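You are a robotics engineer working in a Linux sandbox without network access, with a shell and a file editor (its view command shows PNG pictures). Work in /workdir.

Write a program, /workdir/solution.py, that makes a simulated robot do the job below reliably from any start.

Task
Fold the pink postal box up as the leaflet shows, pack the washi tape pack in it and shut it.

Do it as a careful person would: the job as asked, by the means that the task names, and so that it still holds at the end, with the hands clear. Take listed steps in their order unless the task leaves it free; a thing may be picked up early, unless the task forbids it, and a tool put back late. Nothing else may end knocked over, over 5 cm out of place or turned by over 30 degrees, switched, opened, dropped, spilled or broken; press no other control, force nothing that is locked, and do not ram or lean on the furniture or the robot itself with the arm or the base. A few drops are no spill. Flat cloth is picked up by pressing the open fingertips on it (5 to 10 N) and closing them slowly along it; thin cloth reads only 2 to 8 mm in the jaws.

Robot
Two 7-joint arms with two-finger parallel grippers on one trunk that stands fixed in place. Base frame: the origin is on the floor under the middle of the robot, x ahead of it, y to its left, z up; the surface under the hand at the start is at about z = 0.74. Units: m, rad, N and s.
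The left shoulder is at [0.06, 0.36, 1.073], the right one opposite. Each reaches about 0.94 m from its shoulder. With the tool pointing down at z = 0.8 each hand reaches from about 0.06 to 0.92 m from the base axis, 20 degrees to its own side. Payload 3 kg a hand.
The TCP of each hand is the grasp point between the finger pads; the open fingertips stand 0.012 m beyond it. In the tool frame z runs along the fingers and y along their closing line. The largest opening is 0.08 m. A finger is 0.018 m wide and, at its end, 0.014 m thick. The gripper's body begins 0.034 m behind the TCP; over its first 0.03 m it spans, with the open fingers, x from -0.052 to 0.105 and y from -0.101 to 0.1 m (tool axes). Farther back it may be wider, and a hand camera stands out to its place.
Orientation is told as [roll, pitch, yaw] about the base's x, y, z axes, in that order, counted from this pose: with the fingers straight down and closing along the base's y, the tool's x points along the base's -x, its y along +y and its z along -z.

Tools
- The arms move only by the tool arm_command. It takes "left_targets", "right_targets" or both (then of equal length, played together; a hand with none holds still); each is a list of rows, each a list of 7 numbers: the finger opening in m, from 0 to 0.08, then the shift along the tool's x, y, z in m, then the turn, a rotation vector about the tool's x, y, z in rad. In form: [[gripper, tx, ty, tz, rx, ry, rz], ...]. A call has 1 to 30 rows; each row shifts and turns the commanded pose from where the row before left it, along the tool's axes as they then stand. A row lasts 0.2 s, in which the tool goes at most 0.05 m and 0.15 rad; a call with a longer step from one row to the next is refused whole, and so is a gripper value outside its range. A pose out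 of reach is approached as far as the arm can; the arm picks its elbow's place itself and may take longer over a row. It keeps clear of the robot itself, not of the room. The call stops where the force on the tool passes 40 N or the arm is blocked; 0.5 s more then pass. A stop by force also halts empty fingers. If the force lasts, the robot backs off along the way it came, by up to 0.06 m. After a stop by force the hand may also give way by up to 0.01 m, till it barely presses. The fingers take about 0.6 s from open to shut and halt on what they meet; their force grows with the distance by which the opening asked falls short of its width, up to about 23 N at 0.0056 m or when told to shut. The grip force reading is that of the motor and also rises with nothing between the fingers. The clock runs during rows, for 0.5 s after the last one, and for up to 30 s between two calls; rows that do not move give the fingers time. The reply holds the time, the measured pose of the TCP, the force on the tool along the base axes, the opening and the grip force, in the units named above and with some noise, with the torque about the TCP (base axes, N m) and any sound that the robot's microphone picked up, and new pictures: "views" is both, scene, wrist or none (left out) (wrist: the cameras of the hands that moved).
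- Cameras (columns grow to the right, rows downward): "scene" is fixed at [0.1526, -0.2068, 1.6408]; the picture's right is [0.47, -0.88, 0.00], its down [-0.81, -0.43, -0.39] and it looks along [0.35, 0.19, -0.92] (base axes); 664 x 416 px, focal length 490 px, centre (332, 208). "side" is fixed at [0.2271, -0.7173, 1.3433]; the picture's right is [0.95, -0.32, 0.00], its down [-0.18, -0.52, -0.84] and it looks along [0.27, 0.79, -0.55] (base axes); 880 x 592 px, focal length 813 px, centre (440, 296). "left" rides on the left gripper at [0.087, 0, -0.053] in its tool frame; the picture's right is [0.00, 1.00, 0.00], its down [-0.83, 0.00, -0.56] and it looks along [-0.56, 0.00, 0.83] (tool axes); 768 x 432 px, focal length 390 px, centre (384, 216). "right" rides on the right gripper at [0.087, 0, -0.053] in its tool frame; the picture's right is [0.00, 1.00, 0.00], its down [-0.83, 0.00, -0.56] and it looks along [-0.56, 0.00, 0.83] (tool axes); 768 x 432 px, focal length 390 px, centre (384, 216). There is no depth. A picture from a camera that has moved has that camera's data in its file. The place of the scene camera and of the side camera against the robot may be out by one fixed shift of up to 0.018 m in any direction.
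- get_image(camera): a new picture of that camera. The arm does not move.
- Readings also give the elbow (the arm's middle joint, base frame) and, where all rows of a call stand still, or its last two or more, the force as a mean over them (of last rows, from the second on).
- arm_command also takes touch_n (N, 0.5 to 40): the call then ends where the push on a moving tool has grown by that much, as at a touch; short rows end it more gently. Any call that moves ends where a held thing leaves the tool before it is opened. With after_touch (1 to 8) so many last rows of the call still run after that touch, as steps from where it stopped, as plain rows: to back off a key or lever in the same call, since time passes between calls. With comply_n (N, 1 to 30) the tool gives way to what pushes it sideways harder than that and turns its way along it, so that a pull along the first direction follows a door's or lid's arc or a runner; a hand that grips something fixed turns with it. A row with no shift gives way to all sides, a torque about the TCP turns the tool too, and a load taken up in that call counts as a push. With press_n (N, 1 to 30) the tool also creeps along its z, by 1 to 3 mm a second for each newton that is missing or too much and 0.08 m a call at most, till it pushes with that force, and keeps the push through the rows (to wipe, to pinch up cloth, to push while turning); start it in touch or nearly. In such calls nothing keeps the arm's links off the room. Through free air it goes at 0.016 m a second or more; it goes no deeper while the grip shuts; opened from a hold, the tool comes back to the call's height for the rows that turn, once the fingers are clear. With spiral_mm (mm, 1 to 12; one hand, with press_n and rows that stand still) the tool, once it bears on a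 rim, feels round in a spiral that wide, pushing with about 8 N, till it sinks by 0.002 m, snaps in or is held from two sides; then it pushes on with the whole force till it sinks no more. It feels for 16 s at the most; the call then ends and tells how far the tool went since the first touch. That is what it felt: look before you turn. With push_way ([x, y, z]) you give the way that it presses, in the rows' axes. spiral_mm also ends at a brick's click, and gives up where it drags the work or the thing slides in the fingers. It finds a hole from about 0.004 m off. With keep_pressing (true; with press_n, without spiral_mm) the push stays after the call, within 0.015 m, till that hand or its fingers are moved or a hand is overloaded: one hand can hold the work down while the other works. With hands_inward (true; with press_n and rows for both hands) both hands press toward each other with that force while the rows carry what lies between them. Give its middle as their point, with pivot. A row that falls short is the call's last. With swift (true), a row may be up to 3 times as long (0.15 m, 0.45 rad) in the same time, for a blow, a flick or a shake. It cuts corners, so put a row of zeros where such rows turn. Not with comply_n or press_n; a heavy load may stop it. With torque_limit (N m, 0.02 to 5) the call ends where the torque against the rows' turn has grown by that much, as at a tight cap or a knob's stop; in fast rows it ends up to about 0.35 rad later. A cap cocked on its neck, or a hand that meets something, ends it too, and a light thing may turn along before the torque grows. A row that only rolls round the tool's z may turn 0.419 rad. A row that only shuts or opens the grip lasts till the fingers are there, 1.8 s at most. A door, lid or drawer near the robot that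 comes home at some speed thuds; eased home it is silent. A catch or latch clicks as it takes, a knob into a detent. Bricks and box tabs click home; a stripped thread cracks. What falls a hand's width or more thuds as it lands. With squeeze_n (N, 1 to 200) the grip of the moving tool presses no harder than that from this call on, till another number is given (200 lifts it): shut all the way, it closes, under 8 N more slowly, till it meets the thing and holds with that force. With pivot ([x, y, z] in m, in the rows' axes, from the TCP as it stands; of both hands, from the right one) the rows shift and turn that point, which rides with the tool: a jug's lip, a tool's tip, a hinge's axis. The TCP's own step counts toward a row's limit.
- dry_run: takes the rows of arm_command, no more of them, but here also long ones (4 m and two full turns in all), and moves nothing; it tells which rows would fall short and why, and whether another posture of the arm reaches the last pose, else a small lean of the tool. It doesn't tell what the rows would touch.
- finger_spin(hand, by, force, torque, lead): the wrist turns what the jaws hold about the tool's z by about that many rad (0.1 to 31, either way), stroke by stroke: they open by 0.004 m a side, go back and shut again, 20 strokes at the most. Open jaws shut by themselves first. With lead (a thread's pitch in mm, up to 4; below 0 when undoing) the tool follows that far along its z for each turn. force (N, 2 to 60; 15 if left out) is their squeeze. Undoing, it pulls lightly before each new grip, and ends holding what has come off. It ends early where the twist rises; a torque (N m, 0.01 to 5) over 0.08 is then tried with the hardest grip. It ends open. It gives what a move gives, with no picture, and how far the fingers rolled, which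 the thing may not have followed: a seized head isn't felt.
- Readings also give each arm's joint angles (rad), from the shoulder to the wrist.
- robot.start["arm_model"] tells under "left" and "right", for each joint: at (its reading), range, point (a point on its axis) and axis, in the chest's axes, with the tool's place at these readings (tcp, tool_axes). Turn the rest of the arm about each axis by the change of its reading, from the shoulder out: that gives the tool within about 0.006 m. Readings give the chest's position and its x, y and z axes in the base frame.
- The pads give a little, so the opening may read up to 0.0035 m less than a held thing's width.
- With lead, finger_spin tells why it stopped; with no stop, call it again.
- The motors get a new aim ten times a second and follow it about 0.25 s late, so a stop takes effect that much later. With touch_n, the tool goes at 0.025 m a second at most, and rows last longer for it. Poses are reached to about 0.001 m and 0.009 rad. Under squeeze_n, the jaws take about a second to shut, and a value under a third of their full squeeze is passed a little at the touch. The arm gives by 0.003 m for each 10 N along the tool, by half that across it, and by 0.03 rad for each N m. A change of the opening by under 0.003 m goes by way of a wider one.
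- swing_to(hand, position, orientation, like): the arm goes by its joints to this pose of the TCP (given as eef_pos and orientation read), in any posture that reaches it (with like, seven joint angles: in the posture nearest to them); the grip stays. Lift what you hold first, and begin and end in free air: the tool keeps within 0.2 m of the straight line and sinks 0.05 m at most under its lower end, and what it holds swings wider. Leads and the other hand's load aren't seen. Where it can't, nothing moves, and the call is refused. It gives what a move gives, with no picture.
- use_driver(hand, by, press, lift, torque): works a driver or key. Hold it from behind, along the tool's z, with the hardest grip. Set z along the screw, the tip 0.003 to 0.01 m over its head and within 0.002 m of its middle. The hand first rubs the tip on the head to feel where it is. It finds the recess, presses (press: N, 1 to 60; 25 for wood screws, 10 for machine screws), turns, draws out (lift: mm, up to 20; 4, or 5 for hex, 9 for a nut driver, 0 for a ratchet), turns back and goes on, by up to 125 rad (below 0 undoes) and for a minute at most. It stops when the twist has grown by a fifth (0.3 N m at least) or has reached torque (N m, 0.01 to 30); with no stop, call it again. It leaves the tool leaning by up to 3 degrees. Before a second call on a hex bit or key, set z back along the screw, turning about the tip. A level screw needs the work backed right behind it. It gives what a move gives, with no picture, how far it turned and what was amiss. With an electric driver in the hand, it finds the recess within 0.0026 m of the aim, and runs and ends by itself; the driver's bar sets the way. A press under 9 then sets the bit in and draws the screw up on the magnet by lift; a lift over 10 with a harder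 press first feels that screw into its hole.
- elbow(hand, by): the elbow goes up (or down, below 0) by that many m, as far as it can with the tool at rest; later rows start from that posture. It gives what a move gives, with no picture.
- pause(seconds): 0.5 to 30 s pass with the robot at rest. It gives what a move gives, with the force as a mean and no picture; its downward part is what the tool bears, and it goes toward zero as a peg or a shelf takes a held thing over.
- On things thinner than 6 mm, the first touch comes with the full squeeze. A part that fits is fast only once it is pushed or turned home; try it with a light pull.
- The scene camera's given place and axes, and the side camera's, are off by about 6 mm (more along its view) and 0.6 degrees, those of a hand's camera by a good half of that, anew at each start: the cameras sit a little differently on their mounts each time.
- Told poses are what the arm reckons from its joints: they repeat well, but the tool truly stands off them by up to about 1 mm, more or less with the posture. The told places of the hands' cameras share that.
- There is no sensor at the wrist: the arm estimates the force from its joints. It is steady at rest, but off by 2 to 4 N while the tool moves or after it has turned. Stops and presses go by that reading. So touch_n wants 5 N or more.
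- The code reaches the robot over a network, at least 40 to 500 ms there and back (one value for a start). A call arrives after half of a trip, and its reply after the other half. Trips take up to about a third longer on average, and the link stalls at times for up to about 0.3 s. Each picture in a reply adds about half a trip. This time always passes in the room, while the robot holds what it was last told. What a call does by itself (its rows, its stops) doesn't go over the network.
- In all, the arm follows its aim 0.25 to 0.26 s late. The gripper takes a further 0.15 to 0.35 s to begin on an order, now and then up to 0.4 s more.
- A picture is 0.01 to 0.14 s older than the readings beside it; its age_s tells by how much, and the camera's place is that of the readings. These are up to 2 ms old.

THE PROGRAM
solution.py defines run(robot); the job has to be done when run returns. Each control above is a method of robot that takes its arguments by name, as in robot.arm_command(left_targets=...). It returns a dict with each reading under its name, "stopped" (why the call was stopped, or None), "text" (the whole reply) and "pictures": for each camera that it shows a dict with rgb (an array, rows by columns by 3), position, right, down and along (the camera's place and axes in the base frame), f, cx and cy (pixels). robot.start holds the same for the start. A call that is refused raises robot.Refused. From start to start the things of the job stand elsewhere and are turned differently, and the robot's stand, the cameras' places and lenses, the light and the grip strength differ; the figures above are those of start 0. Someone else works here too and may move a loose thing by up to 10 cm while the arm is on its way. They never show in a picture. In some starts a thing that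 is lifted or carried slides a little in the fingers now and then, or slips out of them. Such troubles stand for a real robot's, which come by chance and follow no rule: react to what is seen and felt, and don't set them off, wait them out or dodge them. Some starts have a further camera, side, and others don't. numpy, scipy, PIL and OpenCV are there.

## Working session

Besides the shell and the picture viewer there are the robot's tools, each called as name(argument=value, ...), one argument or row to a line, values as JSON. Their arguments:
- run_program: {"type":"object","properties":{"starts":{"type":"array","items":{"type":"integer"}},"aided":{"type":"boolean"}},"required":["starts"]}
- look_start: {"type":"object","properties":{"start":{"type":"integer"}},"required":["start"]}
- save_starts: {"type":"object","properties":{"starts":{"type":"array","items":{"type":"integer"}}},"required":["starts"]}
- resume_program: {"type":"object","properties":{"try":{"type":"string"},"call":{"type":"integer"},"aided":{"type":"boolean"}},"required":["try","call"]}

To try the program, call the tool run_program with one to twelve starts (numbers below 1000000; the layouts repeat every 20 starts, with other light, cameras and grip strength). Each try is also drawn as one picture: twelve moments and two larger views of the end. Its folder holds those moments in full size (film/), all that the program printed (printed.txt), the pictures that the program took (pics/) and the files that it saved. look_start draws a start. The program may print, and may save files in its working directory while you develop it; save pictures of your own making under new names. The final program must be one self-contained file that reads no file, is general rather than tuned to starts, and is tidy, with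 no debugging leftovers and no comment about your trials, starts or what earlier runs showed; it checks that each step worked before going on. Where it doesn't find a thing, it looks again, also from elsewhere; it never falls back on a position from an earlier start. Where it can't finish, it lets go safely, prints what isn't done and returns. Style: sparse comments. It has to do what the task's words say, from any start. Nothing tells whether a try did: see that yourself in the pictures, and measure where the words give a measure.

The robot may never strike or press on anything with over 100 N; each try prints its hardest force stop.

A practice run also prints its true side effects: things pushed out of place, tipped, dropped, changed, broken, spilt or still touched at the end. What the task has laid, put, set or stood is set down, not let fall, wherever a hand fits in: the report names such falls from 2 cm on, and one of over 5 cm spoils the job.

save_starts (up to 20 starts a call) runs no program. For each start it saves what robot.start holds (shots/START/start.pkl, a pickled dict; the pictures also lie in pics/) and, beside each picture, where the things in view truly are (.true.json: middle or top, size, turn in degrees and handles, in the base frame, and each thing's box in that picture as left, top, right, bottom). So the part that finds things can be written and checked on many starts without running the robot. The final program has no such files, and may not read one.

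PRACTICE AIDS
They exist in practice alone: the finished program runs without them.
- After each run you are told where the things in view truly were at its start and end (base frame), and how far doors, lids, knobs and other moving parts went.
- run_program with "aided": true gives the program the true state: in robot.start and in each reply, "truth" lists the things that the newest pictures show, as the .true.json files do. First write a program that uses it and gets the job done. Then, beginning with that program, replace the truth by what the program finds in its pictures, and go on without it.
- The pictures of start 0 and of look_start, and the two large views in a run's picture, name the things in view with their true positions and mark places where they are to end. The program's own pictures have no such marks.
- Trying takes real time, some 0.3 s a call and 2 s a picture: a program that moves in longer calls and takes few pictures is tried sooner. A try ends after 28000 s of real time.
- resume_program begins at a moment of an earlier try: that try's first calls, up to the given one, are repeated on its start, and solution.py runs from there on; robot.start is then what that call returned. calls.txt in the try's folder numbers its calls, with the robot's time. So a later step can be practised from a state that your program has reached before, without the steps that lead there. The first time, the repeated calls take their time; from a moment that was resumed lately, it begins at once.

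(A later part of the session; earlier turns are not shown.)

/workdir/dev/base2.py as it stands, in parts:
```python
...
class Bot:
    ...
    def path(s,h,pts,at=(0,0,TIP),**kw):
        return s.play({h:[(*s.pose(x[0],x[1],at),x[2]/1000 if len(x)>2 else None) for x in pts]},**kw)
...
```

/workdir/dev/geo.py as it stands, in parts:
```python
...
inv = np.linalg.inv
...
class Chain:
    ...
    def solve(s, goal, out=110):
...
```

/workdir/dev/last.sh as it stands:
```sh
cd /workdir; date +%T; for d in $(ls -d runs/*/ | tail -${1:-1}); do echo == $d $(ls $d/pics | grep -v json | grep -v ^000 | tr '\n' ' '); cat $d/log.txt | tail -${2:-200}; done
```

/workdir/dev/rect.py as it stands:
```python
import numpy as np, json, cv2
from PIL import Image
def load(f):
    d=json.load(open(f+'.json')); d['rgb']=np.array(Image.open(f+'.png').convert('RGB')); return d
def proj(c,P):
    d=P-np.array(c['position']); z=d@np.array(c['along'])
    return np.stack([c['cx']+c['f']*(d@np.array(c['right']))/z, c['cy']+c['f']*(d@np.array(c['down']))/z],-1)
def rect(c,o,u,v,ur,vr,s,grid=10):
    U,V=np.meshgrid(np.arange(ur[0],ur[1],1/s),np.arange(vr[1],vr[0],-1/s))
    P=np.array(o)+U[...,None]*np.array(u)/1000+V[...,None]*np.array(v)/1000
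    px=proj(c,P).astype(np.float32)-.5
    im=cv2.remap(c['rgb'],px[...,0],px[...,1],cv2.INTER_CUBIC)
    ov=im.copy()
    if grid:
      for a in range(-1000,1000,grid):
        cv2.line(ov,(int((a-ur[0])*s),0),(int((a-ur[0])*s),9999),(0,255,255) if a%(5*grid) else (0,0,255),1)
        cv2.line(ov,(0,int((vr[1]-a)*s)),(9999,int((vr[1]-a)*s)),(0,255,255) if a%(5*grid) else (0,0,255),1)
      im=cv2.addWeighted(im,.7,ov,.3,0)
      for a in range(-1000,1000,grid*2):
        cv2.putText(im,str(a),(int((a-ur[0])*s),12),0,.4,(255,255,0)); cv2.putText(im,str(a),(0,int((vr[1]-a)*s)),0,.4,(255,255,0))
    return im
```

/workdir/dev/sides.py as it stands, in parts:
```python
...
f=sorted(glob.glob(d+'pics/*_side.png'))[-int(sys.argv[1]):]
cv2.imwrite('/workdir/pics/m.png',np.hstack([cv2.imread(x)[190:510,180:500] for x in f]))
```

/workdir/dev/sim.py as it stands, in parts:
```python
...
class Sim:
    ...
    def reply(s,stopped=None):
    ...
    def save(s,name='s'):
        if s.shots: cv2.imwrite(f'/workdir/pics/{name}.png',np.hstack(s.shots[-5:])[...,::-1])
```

run_program(
  starts=[1,14],
  aided=true,
)

```text
start 1: the program ran to its end; ended at 68 s after 35 calls; force stops 0; side effects: none; picture: runs/056_start1/film.png
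truly, at the start (base frame, m): pink postal box middle [0.486, -0.123, 0.741], turned -97.0 degrees; washi tape pack middle [0.45, 0.088, 0.751], turned 9.0 degrees; pink postal box inside top [0.49, -0.123, 0.742], turned -97.0 degrees; pink postal box left inner wall middle [0.506, 0.043, 0.741], turned to -0.0 degrees (shut 90.0, open 0.0); pink postal box left wall top middle [0.503, 0.017, 0.741], turned to -0.0 degrees (shut 90.0, open 0.0); pink postal box right inner wall middle [0.466, -0.289, 0.741], turned to 0.0 degrees (shut 90.0, open 0.0); pink postal box left outer wall middle [0.499, -0.009, 0.741], turned to -0.0 degrees (shut 90.0, open 0.0); pink postal box left back ear middle [0.574, -0.021, 0.741], turned to 0.0 degrees (shut 90.0, open 0.0); pink postal box right wall top middle [0.469, -0.263, 0.741], turned to 0.0 degrees (shut 90.0, open 0.0); pink postal box right outer wall middle [0.472, -0.237, 0.741], turned to -0.0 degrees (shut 90.0, open 0.0); pink postal box left front ear middle [0.424, -0.003, 0.741], turned to -0.0 degrees (shut 90.0, open 0.0); pink postal box right back ear middle [0.548, -0.243, 0.741], turned to 0.0 degrees (shut 90.0, open 0.0); letter peg middle [0.47, -0.55, 0.767], turned -90.0 degrees; letter peg middle [0.525, -0.55, 0.767], turned -90.0 degrees; letter peg middle [0.58, -0.55, 0.767], turned -90.0 degrees; pink postal box left lid wing middle [0.653, -0.042, 0.741], turned to 0.0 degrees (shut 90.0, open 0.0)
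truly, at the end (base frame, m): pink postal box middle [0.488, -0.135, 0.741], turned -96.0 degrees; washi tape pack middle [0.449, 0.085, 0.75], turned 8.0 degrees; pink postal box inside top [0.492, -0.135, 0.742], turned -96.0 degrees; pink postal box right inner wall middle [0.47, -0.301, 0.741], turned to -0.0 degrees (shut 90.0, open 0.0); letter peg middle [0.47, -0.55, 0.767], turned -90.0 degrees; pink postal box right wall top middle [0.473, -0.275, 0.741], turned to 0.0 degrees (shut 90.0, open 0.0); letter peg middle [0.525, -0.55, 0.767], turned -90.0 degrees; pink postal box right outer wall middle [0.475, -0.249, 0.741], turned to 0.0 degrees (shut 90.0, open 0.0); pink postal box right front ear middle [0.4, -0.237, 0.741], turned to 0.5 degrees (shut 90.0, open 0.0); letter rack middle [0.525, -0.55, 0.75], turned -90.0 degrees; letter peg middle [0.58, -0.55, 0.767], turned -90.0 degrees; pink postal box right back ear middle [0.551, -0.254, 0.741], turned to 0.0 degrees (shut 90.0, open 0.0); pink postal box right lid wing middle [0.632, -0.251, 0.741], turned to 0.0 degrees (shut 90.0, open 0.0); pink postal box front wall middle [0.411, -0.126, 0.741], turned to 0.0 degrees (shut 90.0, open 0.0); pink postal box back wall middle [0.565, -0.143, 0.741], turned to -0.1 degrees (shut 90.0, open 0.0); pink postal box lid middle [0.641, -0.151, 0.741], turned to 0.1 degrees (shut 90.0, open 0.0)
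truly, parts that move: pink postal box left inner wall turns from 90 (shut) to 0 (open) degrees: -0 at the start, -0 to -0 on the way, -0 at the end; pink postal box left wall top turns from 90 (shut) to 0 (open) degrees: -0 at the start, -0 to -0 on the way, -0 at the end; pink postal box right inner wall turns from 90 (shut) to 0 (open) degrees: 0 at the start, 0 to 0 on the way, -0 at the end; pink postal box left outer wall turns from 90 (shut) to 0 (open) degrees: -0 at the start, -0 to 0.1 on the way, 0.1 at the end; pink postal box left back ear turns from 90 (shut) to 0 (open) degrees: 0 at the start, 0 to 0 on the way, 0 at the end; pink postal box right wall top turns from 90 (shut) to 0 (open) degrees: 0 at the start, 0 to 0 on the way, 0 at the end; pink postal box right outer wall turns from 90 (shut) to 0 (open) degrees: -0 at the start, -0 to 0.1 on the way, 0 at the end; pink postal box left front ear turns from 90 (shut) to 0 (open) degrees: -0 at the start, -0 to 0.6 on the way, 0.6 at the end

start 14: the program ran to its end; ended at 62 s after 31 calls; force stops 1, the hardest at 40 N; side effects: none; picture: runs/056_start14/film.png
truly, at the start (base frame, m): pink postal box middle [0.446, 0.014, 0.741], turned -112.0 degrees; washi tape pack middle [0.532, 0.226, 0.75], turned -5.0 degrees; pink postal box inside top [0.45, 0.012, 0.742], turned -112.0 degrees; pink postal box left inner wall middle [0.509, 0.169, 0.741], turned to 0.0 degrees (shut 90.0, open 0.0); pink postal box right lid wing middle [0.553, -0.138, 0.741], turned to 0.0 degrees (shut 90.0, open 0.0); pink postal box left wall top middle [0.499, 0.145, 0.741], turned to 0.0 degrees (shut 90.0, open 0.0); pink postal box right back ear middle [0.474, -0.118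, 0.741], turned to 0.0 degrees (shut 90.0, open 0.0); pink postal box left front ear middle [0.418, 0.146, 0.741], turned to -0.0 degrees (shut 90.0, open 0.0); pink postal box left outer wall middle [0.489, 0.12, 0.741], turned to 0.0 degrees (shut 90.0, open 0.0); pink postal box right wall top middle [0.393, -0.117, 0.741], turned to 0.0 degrees (shut 90.0, open 0.0); pink postal box right inner wall middle [0.383, -0.141, 0.741], turned to 0.0 degrees (shut 90.0, open 0.0); pink postal box right outer wall middle [0.403, -0.093, 0.741], turned to 0.0 degrees (shut 90.0, open 0.0); pink postal box lid middle [0.588, -0.044, 0.741], turned to -0.0 degrees (shut 90.0, open 0.0); pink postal box back wall middle [0.518, -0.015, 0.741], turned to -0.0 degrees (shut 90.0, open 0.0); pink postal box tuck flap middle [0.656, -0.072, 0.741], turned to -0.0 degrees (shut 90.0, open 0.0); pink postal box left back ear middle [0.558, 0.088, 0.741], turned to 0.0 degrees (shut 90.0, open 0.0)
truly, at the end (base frame, m): pink postal box middle [0.448, 0.015, 0.741], turned -113.0 degrees; washi tape pack middle [0.532, 0.226, 0.75], turned -5.0 degrees; pink postal box inside top [0.452, 0.014, 0.742], turned -113.0 degrees; letter peg middle [0.47, -0.4, 0.767], turned -90.0 degrees; letter peg middle [0.525, -0.4, 0.767], turned -90.0 degrees; letter rack middle [0.525, -0.4, 0.75], turned -90.0 degrees; letter peg middle [0.58, -0.4, 0.767], turned -90.0 degrees; peg holder middle [0.525, -0.585, 0.758], turned -90.0 degrees; stamp handle middle [0.625, -0.585, 0.79], turned -90.0 degrees; pink postal box left inner wall middle [0.513, 0.169, 0.741], turned to -0.0 degrees (shut 90.0, open 0.0); pink postal box left front ear middle [0.421, 0.148, 0.741], turned to 0.3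 degrees (shut 90.0, open 0.0); handle rest middle [0.625, -0.585, 0.749], turned -90.0 degrees; pink postal box left wall top middle [0.503, 0.145, 0.741], turned to -0.0 degrees (shut 90.0, open 0.0); pink postal box right inner wall middle [0.383, -0.139, 0.741], turned to -0.0 degrees (shut 90.0, open 0.0); pink postal box left outer wall middle [0.493, 0.121, 0.741], turned to 0.1 degrees (shut 90.0, open 0.0); pink postal box right back ear middle [0.474, -0.117, 0.741], turned to 0.0 degrees (shut 90.0, open 0.0)
truly, parts that move: pink postal box left inner wall turns from 90 (shut) to 0 (open) degrees: 0 at the start, 0 to 0 on the way, -0 at the end; pink postal box right lid wing turns from 90 (shut) to 0 (open) degrees: 0 at the start, 0 to 0 on the way, 0 at the end; pink postal box left wall top turns from 90 (shut) to 0 (open) degrees: 0 at the start, 0 to 0 on the way, -0 at the end; pink postal box right back ear turns from 90 (shut) to 0 (open) degrees: 0 at the start, 0 to 0 on the way, 0 at the end; pink postal box left front ear turns from 90 (shut) to 0 (open) degrees: -0 at the start, -0 to 5.2 on the way, 0.3 at the end; pink postal box left outer wall turns from 90 (shut) to 0 (open) degrees: 0 at the start, 0 to 0.2 on the way, 0.1 at the end; pink postal box right wall top turns from 90 (shut) to 0 (open) degrees: 0 at the start, 0 to 0 on the way, -0 at the end; pink postal box right inner wall turns from 90 (shut) to 0 (open) degrees: 0 at the start, 0 to 0 on the way, -0 at the end
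```

```bash
cd /workdir; sh dev/last.sh 2 | grep -v ^swing | cut -c1-160
```

```text
02:29:19
== runs/056_start1/ 003_scene.png 007_left.png 015_left.png 016_left.png 017_left.png 019_left.png 022_left.png 028_right.png 036_right.png 037_right.png 038_ri
   toe [-53.6   1.7] heel [39.4  5. ] tilt -2.1 ff 0.1
[9:14] pushed l[-94 -71 2] e[0.2 0.4 0 ] F[4 2 -1] g80.1 |box[3 0 1] 1/0
   toe [-45.5   0.5] heel [47.5  3.8] tilt -2.0 ff 0.0
[10:16] press l[-93 -70 1] e[0 0 0] F[1 -3 12] g80.1 |box[3 1 1] 1/0
   toe [-44.8   0.4] heel [48.2  2.2] tilt -1.1 ff 0.0
[11:22] squeeze l[-94 -70 1] e[0 0 0] F[2 1 12] g68.1 |box[9 1 1] 1/0
   toe [-39.2   0.3] heel [41.9  2. ] tilt -1.2 ff 2.9
[12:25] t4 l[-93 -69 3] e[0 0 0] F[2 1 12] g61.6 |box[12 1 1] 1/0
   toe [-35.5   4.3] heel [39.   1.2] tilt 2.4 ff 0.0
[13:26] t8 l[-93 -69 6] e[0 0 0] F[1 1 11] g61.4 |box[12 1 1] 1/0
   toe [-34.9   9.5] heel [39.   1.2] tilt 6.5 ff 0.0
[14:28] t15 l[-92 -69 11] e[0 0 0] F[-0 -0 12] g61.1 |box[12 1 1] 1/0
   toe [-32.8  18.1] heel [39.2  0.9] tilt 13.4 ff 0.1
[15:29] t25 l[-88 -69 18] e[0 0 0] F[-4 -1 17] g60.3 |box[13 3 1] 1/0
   toe [-27.4  30.1] heel [39.9  1. ] tilt 23.4 ff 0.1
[18:32] rest |box[19 2 1] 2/0
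   toe [-54.6   0.9] heel [38.5  4.4] tilt -2.2 ff 0.0
[25:46] pushed r[94 -71 2] e[-0 -0.4 0 ] F[-2 0 1] g80.1 |box[-2 1 1] -1/0
   toe [-45.6   0.6] heel [47.4  3.7] tilt -1.9 ff 0.0
[26:48] press r[94 -72 1] e[0 0 0] F[-1 0 13] g79.8 |box[-2 1 1] -1/0
   toe [-45.7   0.2] heel [47.1  2. ] tilt -1.1 ff 0.0
[27:54] squeeze r[95 -71 1] e[0 0 0] F[1 -1 14] g75.4 |box[-3 1 1] -1/0
   toe [-44.    0.4] heel [44.4  2.1] tilt -1.1 ff 8.4
[28:56] t4 r[95 -71 3] e[0 0 0] F[3 -2 19] g75.4 |box[-4 1 1] -1/0 rfe=5
   toe [-43.9   4.3] heel [44.4  1.2] tilt 2.0 ff 7.1
[29:57] t8 r[94 -71 6] e[0 0 0] F[3 -1 14] g74.9 |box[-4 1 1] -1/0 rfe=12
   toe [-42.7  10.6] heel [44.7  0.9] tilt 6.3 ff 4.8
[30:59] t15 r[90 -70 11] e[0 0 0] F[-2 -1 16] g62.9 |box[-2 1 1] -1/0 rfe=0
   toe [-32.2  17.6] heel [41.8  0.7] tilt 12.9 ff 0.0
[31:61] t25 r[86 -71 18] e[0 0 0] F[3 -2 22] g61.1 |box[-2 1 1] -1/0
   toe [-26.1  30.2] heel [42.   0.9] tilt 23.3 ff 0.1
[34:64] rest |box[-7 1 1] -1/0
== runs/056_start14/ 003_scene.png 007_left.png 015_left.png 016_left.png 017_left.png 019_left.png 022_left.png 028_right.png 035_side.png 036_scene.png
   toe [-54.3   1.6] heel [38.7  4.7] tilt -1.9 ff 0.0
[9:16] pushed l[-94 -71 2] e[-0.1 0.4 0 ] F[-0 -3 1] g80.1 |box[3 0 1] 1/0
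   toe [-45.8   0.6] heel [47.3  3.7] tilt -1.9 ff 0.0
[10:19] press l[-94 -70 1] e[0 0 0] F[-1 -5 10] g79.8 |box[3 0 1] 1/0
   toe [-45.8   0.5] heel [47.   2.3] tilt -1.1 ff 0.0
[11:25] squeeze l[-95 -70 1] e[0 0 0] F[-4 -3 10] g74.5 |box[5 0 1] 0/0
   toe [-43.5   0.7] heel [44.   2.2] tilt -1.0 ff 6.0
[12:26] t4 l[-95 -70 4] e[0 0 0] F[-3 -3 13] g74.2 |box[5 0 1] 0/0 lfe=5
   toe [-43.4   5.2] heel [43.8  1.5] tilt 2.4 ff 4.5
[13:29] t8 l[-92 -70 6] e[0 0 0] F[-0 -2 12] g62.2 |box[2 -0 1] 0/0 lfe=0
   toe [-34.9   9.5] heel [39.8  0.9] tilt 6.6 ff 0.0
[14:31] t15 l[-92 -70 11] e[0 0 0] F[-2 -4 14] g61.0 |box[2 -0 1] 0/0
   toe [-33.   18.1] heel [39.   0.8] tilt 13.5 ff 0.0
[15:33] t25 l[-88 -70 18] e[0 0 0] F[-7 -5 18] g59.9 |box[2 -0 1] 0/0
   toe [-27.5  30.3] heel [39.2  0.9] tilt 23.8 ff 0.1
[18:36] rest |box[5 1 1] 0/0
   toe [-53.9   1.1] heel [39.1  4.2] tilt -1.9 ff 0.2
[25:51] pushed r[94 -72 3] e[0.5 -0.6 0.8] F[3 0 0] g80.1 |box[-3 -0 1] 0/0
   toe [-46.1   1.3] heel [46.9  4.6] tilt -2.0 ff 0.1
[26:54] press r[94 -71 1] e[0 0 0] F[7 0 17] g79.8 |box[-3 -0 1] 0/0
   toe [-45.3   0.3] heel [47.5  2.1] tilt -1.1 ff 0.1
[27:55] STOP squeeze r[94 -71 2] e[0 0 0] F[2 -1 0] g77.3 |box[-7 1 1] -1/0 !!stopped in row 1 (right hand): the force on the tool passed its limit at 40 N (the
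```

```bash
cd /workdir; cat > /tmp/a.py <<'EOF'
import json,glob,numpy as np,pickle
c=json.load(open('shots/0/pics/000_scene.json'))
d=np.array(c['along'])+np.array(c['right'])*(190-c['cx'])/c['f']+np.array(c['down'])*(188-c['cy'])/c['f']; p=np.array(c['position']); print(p+d*(.74-p[2])/d[2])
for i in range(20):
    T={}
    for f in glob.glob(f'shots/{i}/pics/*.true.json'):
        j=json.load(open(f)); j=j['things'] if isinstance(j,dict) else j
        for t in j: T[t['name']]=t
    print(i,' '.join(f"{k}{np.round(np.array(T[k]['centre'][:2])*1000).astype(int)}{T[k]['yaw']:.0f}" for k in ('pink postal box','washi tape pack','letter rack','leaflet') if k in T), [k for k in T if not k.startswith('pink') and k not in('washi tape pack','letter rack','leaflet','letter peg')])
    if i==3: print({k:(v['size'],v['centre']) for k,v in T.items() if not k.startswith('pink')})
EOF
python /tmp/a.py
```

```text
[0.39623966 0.25063885 0.74      ]
0 pink postal box[ 399 -103]-75 washi tape pack[577 136]153 letter rack[ 475 -450]-90 []
1 pink postal box[ 486 -123]-97 washi tape pack[450  88]9 []
2 pink postal box[ 377 -158]-78 washi tape pack[524 111]158 letter rack[ 425 -500]-90 leaflet[ 734 -115]-90 []
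3 pink postal box[494 -13]102 washi tape pack[733  68]-172 letter rack[ 525 -550]-90 leaflet[ 833 -217]-92 []
{'washi tape pack': ([0.124, 0.044, 0.02], [0.733, 0.068, 0.75]), 'leaflet': ([0.42, 0.193, 0.265], [0.833, -0.217, 0.873]), 'letter peg': ([0.016, 0.016, 0.042], [0.525, -0.55, 0.767]), 'letter rack': ([0.056, 0.16, 0.02], [0.525, -0.55, 0.75])}
4 pink postal box[ 369 -101]-89 washi tape pack[583  94]95 []
5 pink postal box[348 -98]-78 washi tape pack[541  52]-25 letter rack[ 425 -550]-90 leaflet[ 734 -155]-88 []
6 pink postal box[ 345 -104]-89 washi tape pack[536  48]-167 letter rack[ 425 -550]-90 leaflet[ 735 -121]-88 []
7 pink postal box[362  55]-87 washi tape pack[508 138]-86 leaflet[734 -65]-90 []
8 pink postal box[379 -90]-134 washi tape pack[532 106]148 leaflet[729 -96]-89 []
9 pink postal box[339 -23]-88 washi tape pack[550 141]139 letter rack[ 425 -450]-90 leaflet[734 -65]-90 []
10 pink postal box[ 424 -123]-102 washi tape pack[556 122]-12 letter rack[ 525 -500]-90 []
11 pink postal box[ 471 -323]-41 washi tape pack[499 -21]53 letter rack[ 525 -600]-90 []
12 pink postal box[ 347 -117]-74 washi tape pack[546  92]167 leaflet[ 736 -117]-88 []
13 pink postal box[372 -85]-106 washi tape pack[514 109]-24 leaflet[ 734 -115]-90 []
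14 pink postal box[446  14]-112 washi tape pack[532 226]-5 []
15 pink postal box[ 335 -146]-74 washi tape pack[473  57]-24 letter rack[ 425 -550]-90 []
16 pink postal box[ 359 -101]-94 washi tape pack[578  98]55 letter rack[ 475 -500]-90 leaflet[ 784 -115]-90 []
17 pink postal box[433 -80]-55 washi tape pack[494 127]-3 letter rack[ 475 -500]-90 []
18 pink postal box[ 684 -105]162 washi tape pack[702  75]-124 []
19 pink postal box[ 393 -122]-92 washi tape pack[566  63]56 []
```

```bash
cd /workdir; cat > /tmp/a.py <<'EOF'
import sys; sys.path.insert(0,'dev')
from rect import *
ims=[]
for i in range(20):
    c=load(f'shots/{i}/pics/000_scene')
    im=rect(c,(0,0,.74),(0,-1,0),(1,0,0),(-400,750),(100,950),.33,0).copy()
    for x in (230,280,330): y=int((950-x)*.33); cv2.line(im,(0,y),(25,y),(0,255,0),1)
    cv2.line(im,(132,270),(132,280),(0,255,0),1)
    cv2.putText(im,str(i),(3,15),0,.6,(255,255,0),2); ims.append(im)
Image.fromarray(np.vstack([np.hstack(ims[k:k+5]) for k in range(0,20,5)])).save('pics/m.png')
EOF
python /tmp/a.py
```

```text
(no output)
```

View /workdir/pics/m.png

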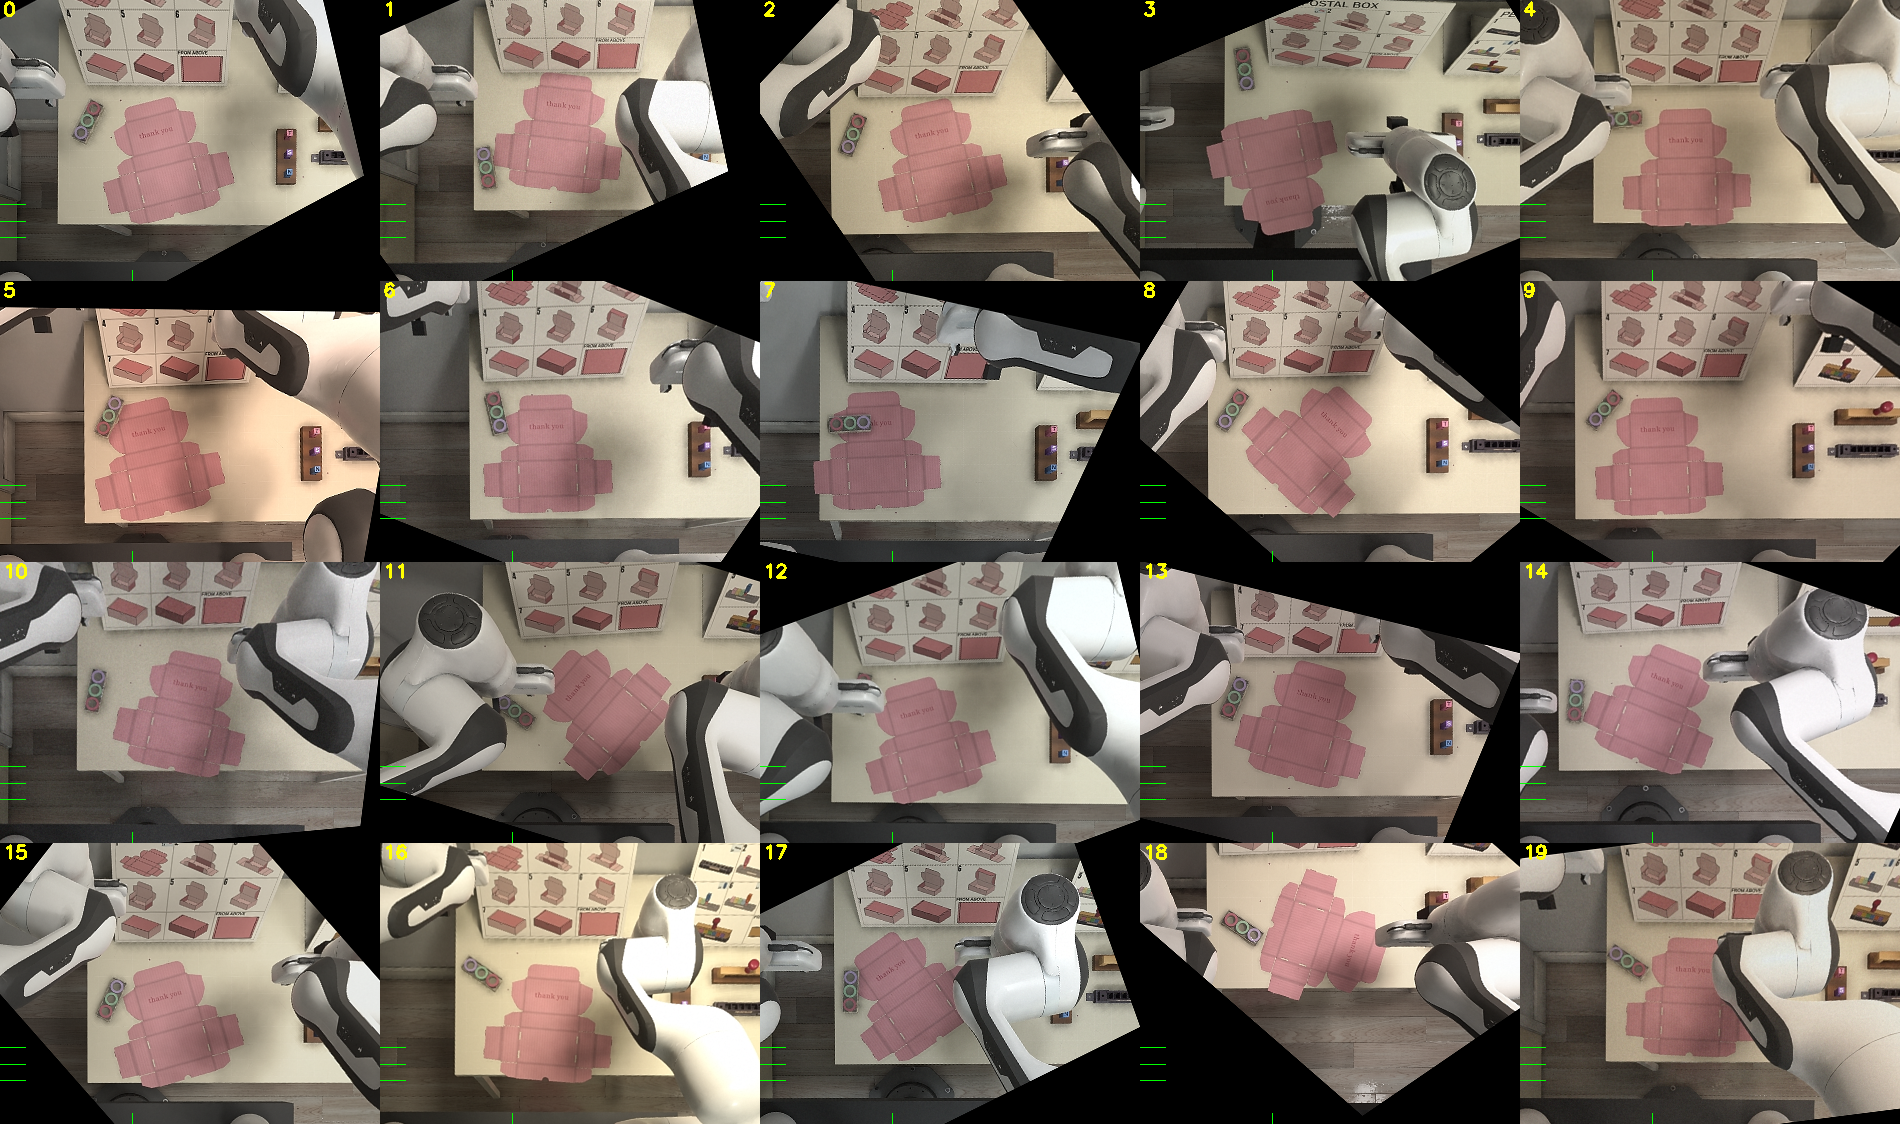

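```bash
mkdir -p /workdir/src; cd /workdir; cat > src/a_geo.py <<'EOF'
"""Folds the pink postal box, packs the washi tape pack in it and shuts it.

Lengths are in mm and angles in degrees. The box's frame lies under the middle of its base,
with u along the front wall, v toward the lid and z up. A hand's pose is that of the point
between its fingertips.
"""
import re

import cv2
import numpy as np
from numpy.linalg import inv, norm
from scipy.spatial.transform import Rotation

L, R = 'left', 'right'
OTHER = {L: R, R: L}
SIDE = {L: -1, R: 1}
X, Y, Z = np.eye(3)
TABLE = 740


class Trouble(Exception):
    """A step went wrong in a way that another attempt may mend."""


class Unfinished(Exception):
    """A step stays undone."""


# Geometry

def cos(a):
    return np.cos(np.radians(a))


def sin(a):
    return np.sin(np.radians(a))


def atan(y, x):
    return np.degrees(np.arctan2(y, x))


def wrap(a, period=360):
    return (a + period / 2) % period - period / 2


def frame(p=(0, 0, 0), axes=np.eye(3)):
    m = np.eye(4)
    m[:3, :3], m[:3, 3] = axes, p
    return m


def shift(x=0, y=0, z=0):
    return frame((x, y, z))


def up(z):
    return shift(z=z)


def spin(vector):
    return cv2.Rodrigues(np.array(vector, float))[0]


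def rotvec(m):
    return Rotation.from_matrix(m[:3, :3]).as_rotvec()


def turn(axis, angle, about=(0, 0, 0)):
    axes = spin(np.multiply(axis, np.radians(angle)))
    return frame(about - axes @ about, axes)


def put(m, points):
    return np.asarray(points, float) @ m[:3, :3].T + m[:3, 3]


def lying(x, y, yaw):
    return shift(x, y, TABLE) @ turn(Z, yaw)


def yaw_of(m):
    return atan(m[1, 0], m[0, 0])


def tool(p, camera, lean=0, toward=0, at=(0, 0, 0)):
    """A hand pointing down with its point `at` on p; `camera` and `toward` are azimuths."""
    axes = turn((-sin(toward), cos(toward), 0), lean) @ turn(Z, camera) @ np.diag([1., -1, -1, 1])
    return frame(p) @ axes @ frame(np.negative(at))


TCP = up(-12.2)
DOWN = np.diag([-1., 1, -1])
FRONT_CREASE = (0, -53.5, 1)


def blank():
    """Each panel's parent, a point on its crease, the crease's axis and the panel's outline."""
    def mirrored(half):
        return half + [(-u, v) for u, v in half[::-1]]

    panels = {
        'base': (None, None, None, mirrored([(90.7, -53.5), (90.7, 53.5)])),
        'front': ('base', FRONT_CREASE, -X, mirrored([(88.4, -100.5), (88.4, -53.5)])),
        'back': ('base', (0, 53.5, 1), X, mirrored([(88.4, 53.5), (88.4, 101.4)])),
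        'lid': ('back', (0, 101.4, 1), X, mirrored([(82.5, 101.4), (82.5, 206)])),
        'tuck': ('lid', (0, 206, 1), X, mirrored([(78, 206), (78, 228), (72, 242), (58, 248)])),
    }
    for side, s in SIDE.items():
        for name, parent, outline in (
                ('front ear', 'front', [(88.4, -56), (88.4, -99), (112, -97), (137, -82), (137, -56)]),
                ('back ear', 'back', [(88.4, 56), (137, 56), (137, 82), (112, 97), (88.4, 99)]),
                ('wall', 'base', [(90.7, -53.5), (138.8, -53.5), (138.8, 53.5), (90.7, 53.5)]),
                ('rim', f'{side} wall', [(138.8, -52), (143.6, -52), (143.6, 52), (138.8, 52)]),
                ('lining', f'{side} rim', [(143.6, -51), (188.5, -48), (188.5, 48), (143.6, 51)]),
                ('wing', 'lid', [(82.5, 103), (92.5, 107.4), (102.5, 116.4), (112.5, 129.4), (122, 148),
                                 (122, 187), (82.5, 200)])):
            crease = (s * outline[0][0], 0, 1)
            panels[f'{side} {name}'] = (parent, crease, -s * Y, [(s * u, v) for u, v in outline][::s])
    return panels


PANELS = blank()


def folded(**angles):
    """Where the creases' angles take each panel from its place in the flat blank."""
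    frames = {}
    for name, (parent, at, axis, _) in PANELS.items():
        frames[name] = frames[parent] @ turn(axis, angles.get(name, 0), at) if parent else np.eye(4)
    return frames


EOF
cat > src/b_arms.py <<'EOF'
# Arms

class Chain:
    """One arm's joints."""

    def __init__(self, model, chest):
        self.zero = np.array(model['at'])
        self.limits = np.transpose(model['range'])
        self.points = put(chest, np.multiply(model['point'], 1000))
        axes = np.array(model['axis']) @ chest[:3, :3].T
        self.axes = axes / norm(axes, axis=1)[:, None]
        tool_axes = Rotation.from_matrix(np.transpose(model['tool_axes'])).as_matrix()
        self.tcp = chest @ frame(np.multiply(model['tcp'], 1000), tool_axes)

    def forward(self, q):
        m, points, axes = np.eye(4), [], []
        for point, axis, angle in zip(self.points, self.axes, np.degrees(q - self.zero)):
            points.append(put(m, point))
            axes.append(m[:3, :3] @ axis)
            m = m @ turn(axis, angle, point)
        return m @ self.tcp, np.array(points), np.array(axes)

    def posture(self, goal):
        """Joint angles that reach the goal with the elbow a little outward, or None."""
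        outward = np.sign(self.points[0, 1]) * np.cross(Z, put(goal, (0, 0, -210)) - self.points[0])
        outward /= norm(outward)
        for roll in (-.8, -2.8, 1.2):
            q = np.array([-.5, .3, 1., 2.3, -.4, .9, roll])
            for weight in [.1] * 60 + [0] * 20:
                m, p, a = self.forward(q)
                miss = np.r_[goal[:3, 3] - m[:3, 3], 300 * rotvec(goal @ inv(m)),
                             weight * (110 - outward @ (p[3] - p[0]))]
                if np.abs(miss).max() < .3:
                    return q
                elbow = np.cross(a, p[3] - p) @ outward * (np.arange(7) < 3)
                slope = np.c_[np.cross(a, m[:3, 3] - p), 300 * a, weight * elbow]
                step = np.linalg.solve(slope @ slope.T + 30 * np.eye(7), slope @ miss)
                q = np.clip(q + np.clip(step, -.3, .3), self.limits[0] + .05, self.limits[1] - .05)
        return None


class Arms:
    """Moves the hands through poses that are given in the box's frame."""

    NOISE = np.diag([.6] * 3 + [.004] * 3) ** 2

    def __init__(self, robot):
        self.robot = robot
        self.reply = start = robot.start
        chest = frame(np.multiply(start['chest position'], 1000),
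                      Rotation.from_matrix(np.transpose(start['chest axes'])).as_matrix())
        self.chains = {h: Chain(start['arm_model'][h], chest) for h in SIDE}
        self.box = lying(0, 0, 0)
        self.aim, self.doubt, self.held = {}, {}, {}
        self.opening = {h: min(80, self.width(h)) for h in SIDE}
        for h in SIDE:
            self.resync(h)

    def width(self, h):
        return self.reply[f'{h}_grip_width'] * 1000

    def reading(self, h):
        axes = Rotation.from_euler('xyz', self.reply[f'{h}_orientation']).as_matrix() @ DOWN
        return frame(np.multiply(self.reply[f'{h}_eef_pos'], 1000), axes)

    def aimed(self, h):
        return inv(self.box) @ self.aim[h] @ inv(TCP)

    def actual(self, h):
        return inv(self.box) @ self.reading(h) @ inv(TCP)

    def resync(self, h, slack=0):
        self.aim[h] = self.reading(h)
        self.doubt[h] = self.NOISE + np.diag([slack ** 2] * 3 + [0] * 3)

    def track(self, h, moved, free):
        """Rows count from the commanded pose, which isn't told: estimate it from free-air readings."""
        lever = np.eye(6)
        lever[:3, 3:] = np.cross(moved, np.eye(3))
        self.doubt[h] = doubt = lever @ self.doubt[h] @ lever.T + self.NOISE / 100
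        if free:
            aim, seen = self.aim[h], self.reading(h)
            miss = np.r_[seen[:3, 3] - aim[:3, 3], rotvec(seen @ inv(aim))]
            trust = inv(doubt + self.NOISE)
            if miss @ trust @ miss > 40:
                return self.resync(h)
            step = doubt @ trust @ miss
            self.aim[h] = frame(aim[:3, 3] + step[:3], spin(step[3:]) @ aim[:3, :3])
            self.doubt[h] = doubt - doubt @ trust @ doubt

    def call(self, control, **arguments):
        try:
            self.reply = getattr(self.robot, control)(**arguments)
        except self.robot.Refused as refusal:
            raise Trouble(str(refusal))
        return self.reply['text']

    def check_grips(self):
        for h, least in self.held.items():
            if self.width(h) < least:
                raise Trouble(f'the {h} hand has lost its grip')

    def subdivide(self, ways, step, swivel):
        paths = {h: [(self.aim[h], self.opening[h])] for h in ways}
        for stops in zip(*ways.values()):
            legs = {}
            for h, stop in zip(ways, stops):
                start, opening = paths[h][-1]
                pose, opening = stop if isinstance(stop, tuple) else (stop, opening)
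                leg = inv(start) @ self.box @ pose @ TCP
                legs[h] = (start, leg[:3, 3], rotvec(leg), opening)
            count = int(np.ceil(max(max(1, norm(d) / step, norm(r) / swivel) for _, d, r, _ in legs.values())))
            for h, (start, d, r, opening) in legs.items():
                paths[h] += [(start @ frame(d * t, spin(r * t)), opening) for t in np.arange(1, count + 1) / count]
        return {h: path[1:] for h, path in paths.items()}

    def play(self, ways, step=40, swivel=.14, free=(), **options):
        """Takes each hand through its poses, or pairs of pose and opening; returns what was told."""
        paths, told = self.subdivide(ways, step, swivel), ''
        while any(paths.values()):
            rows, before, done = {}, dict(self.aim), 30
            for h, path in paths.items():
                for pose, opening in path[:done]:
                    leg = inv(self.aim[h]) @ pose
                    row = np.r_[np.clip(opening, 0, 80) / 1000, leg[:3, 3] / 1000, rotvec(leg)]
                    rows.setdefault(f'{h}_targets', []).append(row.tolist())
                    self.aim[h], self.opening[h] = pose, opening
            text = self.call('arm_command', **rows, **options)
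            told += text
            if self.reply['stopped'] or 'out of reach' in text:
                for h in SIDE if 'limit' in text else ways:
                    self.resync(h)
                if 'touch_n' in options and 'limit' not in text:
                    break
                if 'left the tool' not in text:
                    raise Trouble(self.reply['stopped'] or 'a pose is out of reach')
                # A flap that leaves the fingers ends a call too.
                row = re.search(r'stopped in row (\d+)', text)
                done = max(1, int(row[1]) - 1) if row else done
            else:
                for h in ways:
                    if 'press_n' in options:
                        self.resync(h, 10)
                    self.track(h, (self.aim[h] - before[h])[:3, 3], h in free)
            self.check_grips()
            paths = {h: path[done:] for h, path in paths.items()}
        return told

    def go(self, h, *stops, **options):
        return self.play({h: stops}, **options)

    def fly(self, h, *stops, **options):
        """Like go, for a move that ends in free air."""
        return self.go(h, *stops, free=[h], **options)

    def grip(self, h, opening):
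        self.held.pop(h, None)
        self.go(h, (self.aimed(h), opening))

    def seize(self, h, least, most):
        self.grip(h, 0)
        if not least < self.width(h) < most:
            raise Trouble(f'the {h} hand has missed its grip')
        self.held[h] = least

    def press(self, h, force, rows=10, opening=None, **options):
        stop = self.aimed(h), self.opening[h] if opening is None else opening
        return self.go(h, *[stop] * rows, press_n=force, **options)

    def wait(self, seconds):
        self.call('pause', seconds=seconds)
        self.check_grips()

    def swing(self, h, pose):
        goal = self.box @ pose @ TCP
        posture = self.chains[h].posture(goal)
        if posture is None:
            return self.fly(h, pose)
        try:
            self.call('swing_to', hand=h, position=(goal[:3, 3] / 1000).tolist(), like=posture.tolist(),
                      orientation=Rotation.from_matrix(goal[:3, :3] @ DOWN).as_euler('xyz').tolist())
        except Trouble:
            return self.fly(h, pose)
        self.resync(h)
        if self.reply['stopped']:
            raise Trouble(self.reply['stopped'])

    def park(self, h):
        self.swing(h, inv(self.box) @ tool((430, -400 * SIDE[h], TABLE + 220), -135 * SIDE[h]))


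EOF
python - <<'EOF'
import pickle
s=pickle.load(open('/workdir/shots/3/start.pkl','rb')); print({k:(type(v).__name__) for k,v in s.items()}); print({k:(v if k!='rgb' else v.shape) for k,v in s['pictures']['left'].items()})
EOF
grep -h -o '!!.*' runs/*/log.txt | sed 's/[0-9]\+/N/g' | cut -c1-135 | sort | uniq -c | sort -rn | head -20; grep -h "left the tool" runs/*/log.txt | cut -c1-110 | head -20
```

```text
{'stopped': 'NoneType', 'text': 'str', 't': 'float', 'left_eef_pos': 'list', 'left_orientation': 'list', 'left_force': 'list', 'left_torque': 'list', 'left_grip_width': 'float', 'left_finger_force': 'float', 'left_joint angles': 'list', 'left_elbow': 'list', 'right_eef_pos': 'list', 'right_orientation': 'list', 'right_force': 'list', 'right_torque': 'list', 'right_grip_width': 'float', 'right_finger_force': 'float', 'right_joint angles': 'list', 'right_elbow': 'list', 'chest position': 'list', 'chest axes': 'list', 'pictures': 'dict', 'arm_model': 'dict'}
{'position': array([0.5575, 0.2603, 1.0734]), 'right': array([-4.5e-03,  1.0e+00,  3.0e-04]), 'down': array([0.826 , 0.0036, 0.5636]), 'along': array([ 0.5636,  0.0028, -0.826 ]), 'f': 390.3, 'cx': 384.0, 'cy': 216.0, 'age_s': 0.047, 'rgb': (432, 768, 3)}
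     69 !!stopped in row N (right hand): the force on the tool passed its limit at N N (the readings are from after the stop); the commanded po
     22 !!stops so far: N, the hardest at N N
     16 !!stopped in row N (left hand): the force on the tool passed its limit at N N (the readings are from after the stop); the commanded
     15 !!stopped in row N (right hand): the force on the tool passed its limit at N N (the readings are from after the stop); the commande
      9 !!stopped in row N (right hand): the held thing left the tool; the commanded pose is now the measured one
      9 !!stopped in row N (right hand): the force on the tool changed by as much as was asked; the commanded pose now lies on the row's line, 
      6 !!stopped in row N (left hand): the held thing left the tool; the commanded pose is now the measured one
      4 !!heard: click, click
      3 !!stops so far: N, the hardest at N N !!stopped in row N (right hand): the force on the tool passed its limit at N N (the readings are 
      3 !!stopped in row N (right hand): the force on the tool passed its limit at N N (the readings are from after the stop); the command
      3 !!stopped in row N (left hand): the force on the tool passed its limit at N N (the readings are from after the stop); the commanded pos
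      3 !!left hand out of reach, approached as far as the arm can: row N (row N: the arm would meet the other arm; short by N.N m and N.N
      2 !!stopped in row N (left hand): the force on the tool passed its limit at N N (the readings are from after the
      2 !!right hand out of reach, approached as far as the arm can: row N (row N: the arm would meet the other arm; short by N.N m and N.
      2 !!right hand out of reach, approached as far as the arm can: row N (row N: the arm would meet the other arm; s
      1 !!stopped in row N (right hand): the force on the tool passed its limit at N N (the readings are from after the
      1 !!stopped in row N (left hand): the force on the tool changed by as much as was asked; the commanded pose now lies on the row's line
      1 !!right hand out of reach, approached as far as the arm can: row N (row N: the arm would meet the robot's body; short by N.N m and
      1 !!right hand out of reach, approached as far as the arm can: row N (row N: the arm would meet the other arm; short by N.N m and N.N rad
      1 !!right hand out of reach, approached as far as the arm can: row N (row N: the arm would meet the other arm; short by N.N m and N.N
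[26:170] STOP closing r[88 -15 19] e[0 0 0] F[-1 1 -1] g7.0 |box[1 -1 1] 0/0 B=80 rI=121 !!stopped in row 5 (r
[2:171] STOP closing r[88 -15 12] e[0 0 0] F[-1 0 -0] g7.7 |box[0 0 1] 0/0 rO=90 rI=114 !!stopped in row 6 (ri
[2:171] STOP closing r[88 -16 12] e[0 0 0] F[-0 1 -0] g8.0 |box[0 0 1] 0/0 rO=90 rI=114 !!stopped in row 6 (ri
[32:244] STOP closing l[-88 -15 11] e[0 0 0] F[0 -0 -3] g9.4 |box[0 0 2] -0/0 lT=86 lI=93 !!stopped in row 6 (
[59:294] STOP hooked r[93 113 82] e[0 0 0] F[2 -0 -1] g5.4 |box[-0 -0 1] 0/0 lid=-81 rw=66 !!stopped in row 8 
[14:338] STOP hooked l[-94 113 81] e[0 0 0] F[-1 -1 0] g4.9 |box[0 -1 1] 0/0 lw=67 !!stopped in row 8 (left ha
[60:296] STOP hooked l[-94 113 83] e[0 0 0] F[0 -1 -1] g4.6 |box[1 -1 1] 0/0 lid=-83 lw=66 !!stopped in row 8 
[80:341] STOP hooked r[93 113 83] e[0 0 0] F[2 -0 0] g5.4 |box[2 -1 1] 0/0 B=89 rw=70 !!stopped in row 8 (righ
[32:244] STOP closing l[-88 -15 13] e[0 0 0] F[4 1 -2] g6.5 |box[0 -1 1] -0/0 lT=74 lI=106 !!stopped in row 7 
[81:340] STOP hooked r[93 113 82] e[0 0 0] F[0 -0 -1] g5.8 |box[2 -1 2] 0/0 lid=-78 rw=70 !!stopped in row 8 (
[101:382] STOP hooked r[20 161 113] e[0 0 0] F[2 3 1] g5.8 |box[0 0 1] 0/0 lid=-69 tk=62 !!stopped in row 8 (r
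[32:244] STOP closing l[-89 -16 13] e[0 0 0] F[3 1 -2] g6.5 |box[-1 -1 1] -0/0 lT=74 lI=106 !!stopped in row 7
[62:298] STOP hooked l[-94 113 83] e[0 0 0] F[-1 0 -0] g4.6 |box[0 0 1] 0/0 lid=-79 lw=66 !!stopped in row 8 (
[82:340] STOP hooked r[95 113 82] e[0 0 0] F[1 1 0] g5.6 |box[1 -1 1] 0/0 rw=65 !!stopped in row 8 (right hand
[102:383] STOP hooked r[20 161 112] e[0 0 0] F[1 4 1] g6.1 |box[-0 -2 1] 0/0 lid=-66 tk=62 !!stopped in row 8 
```

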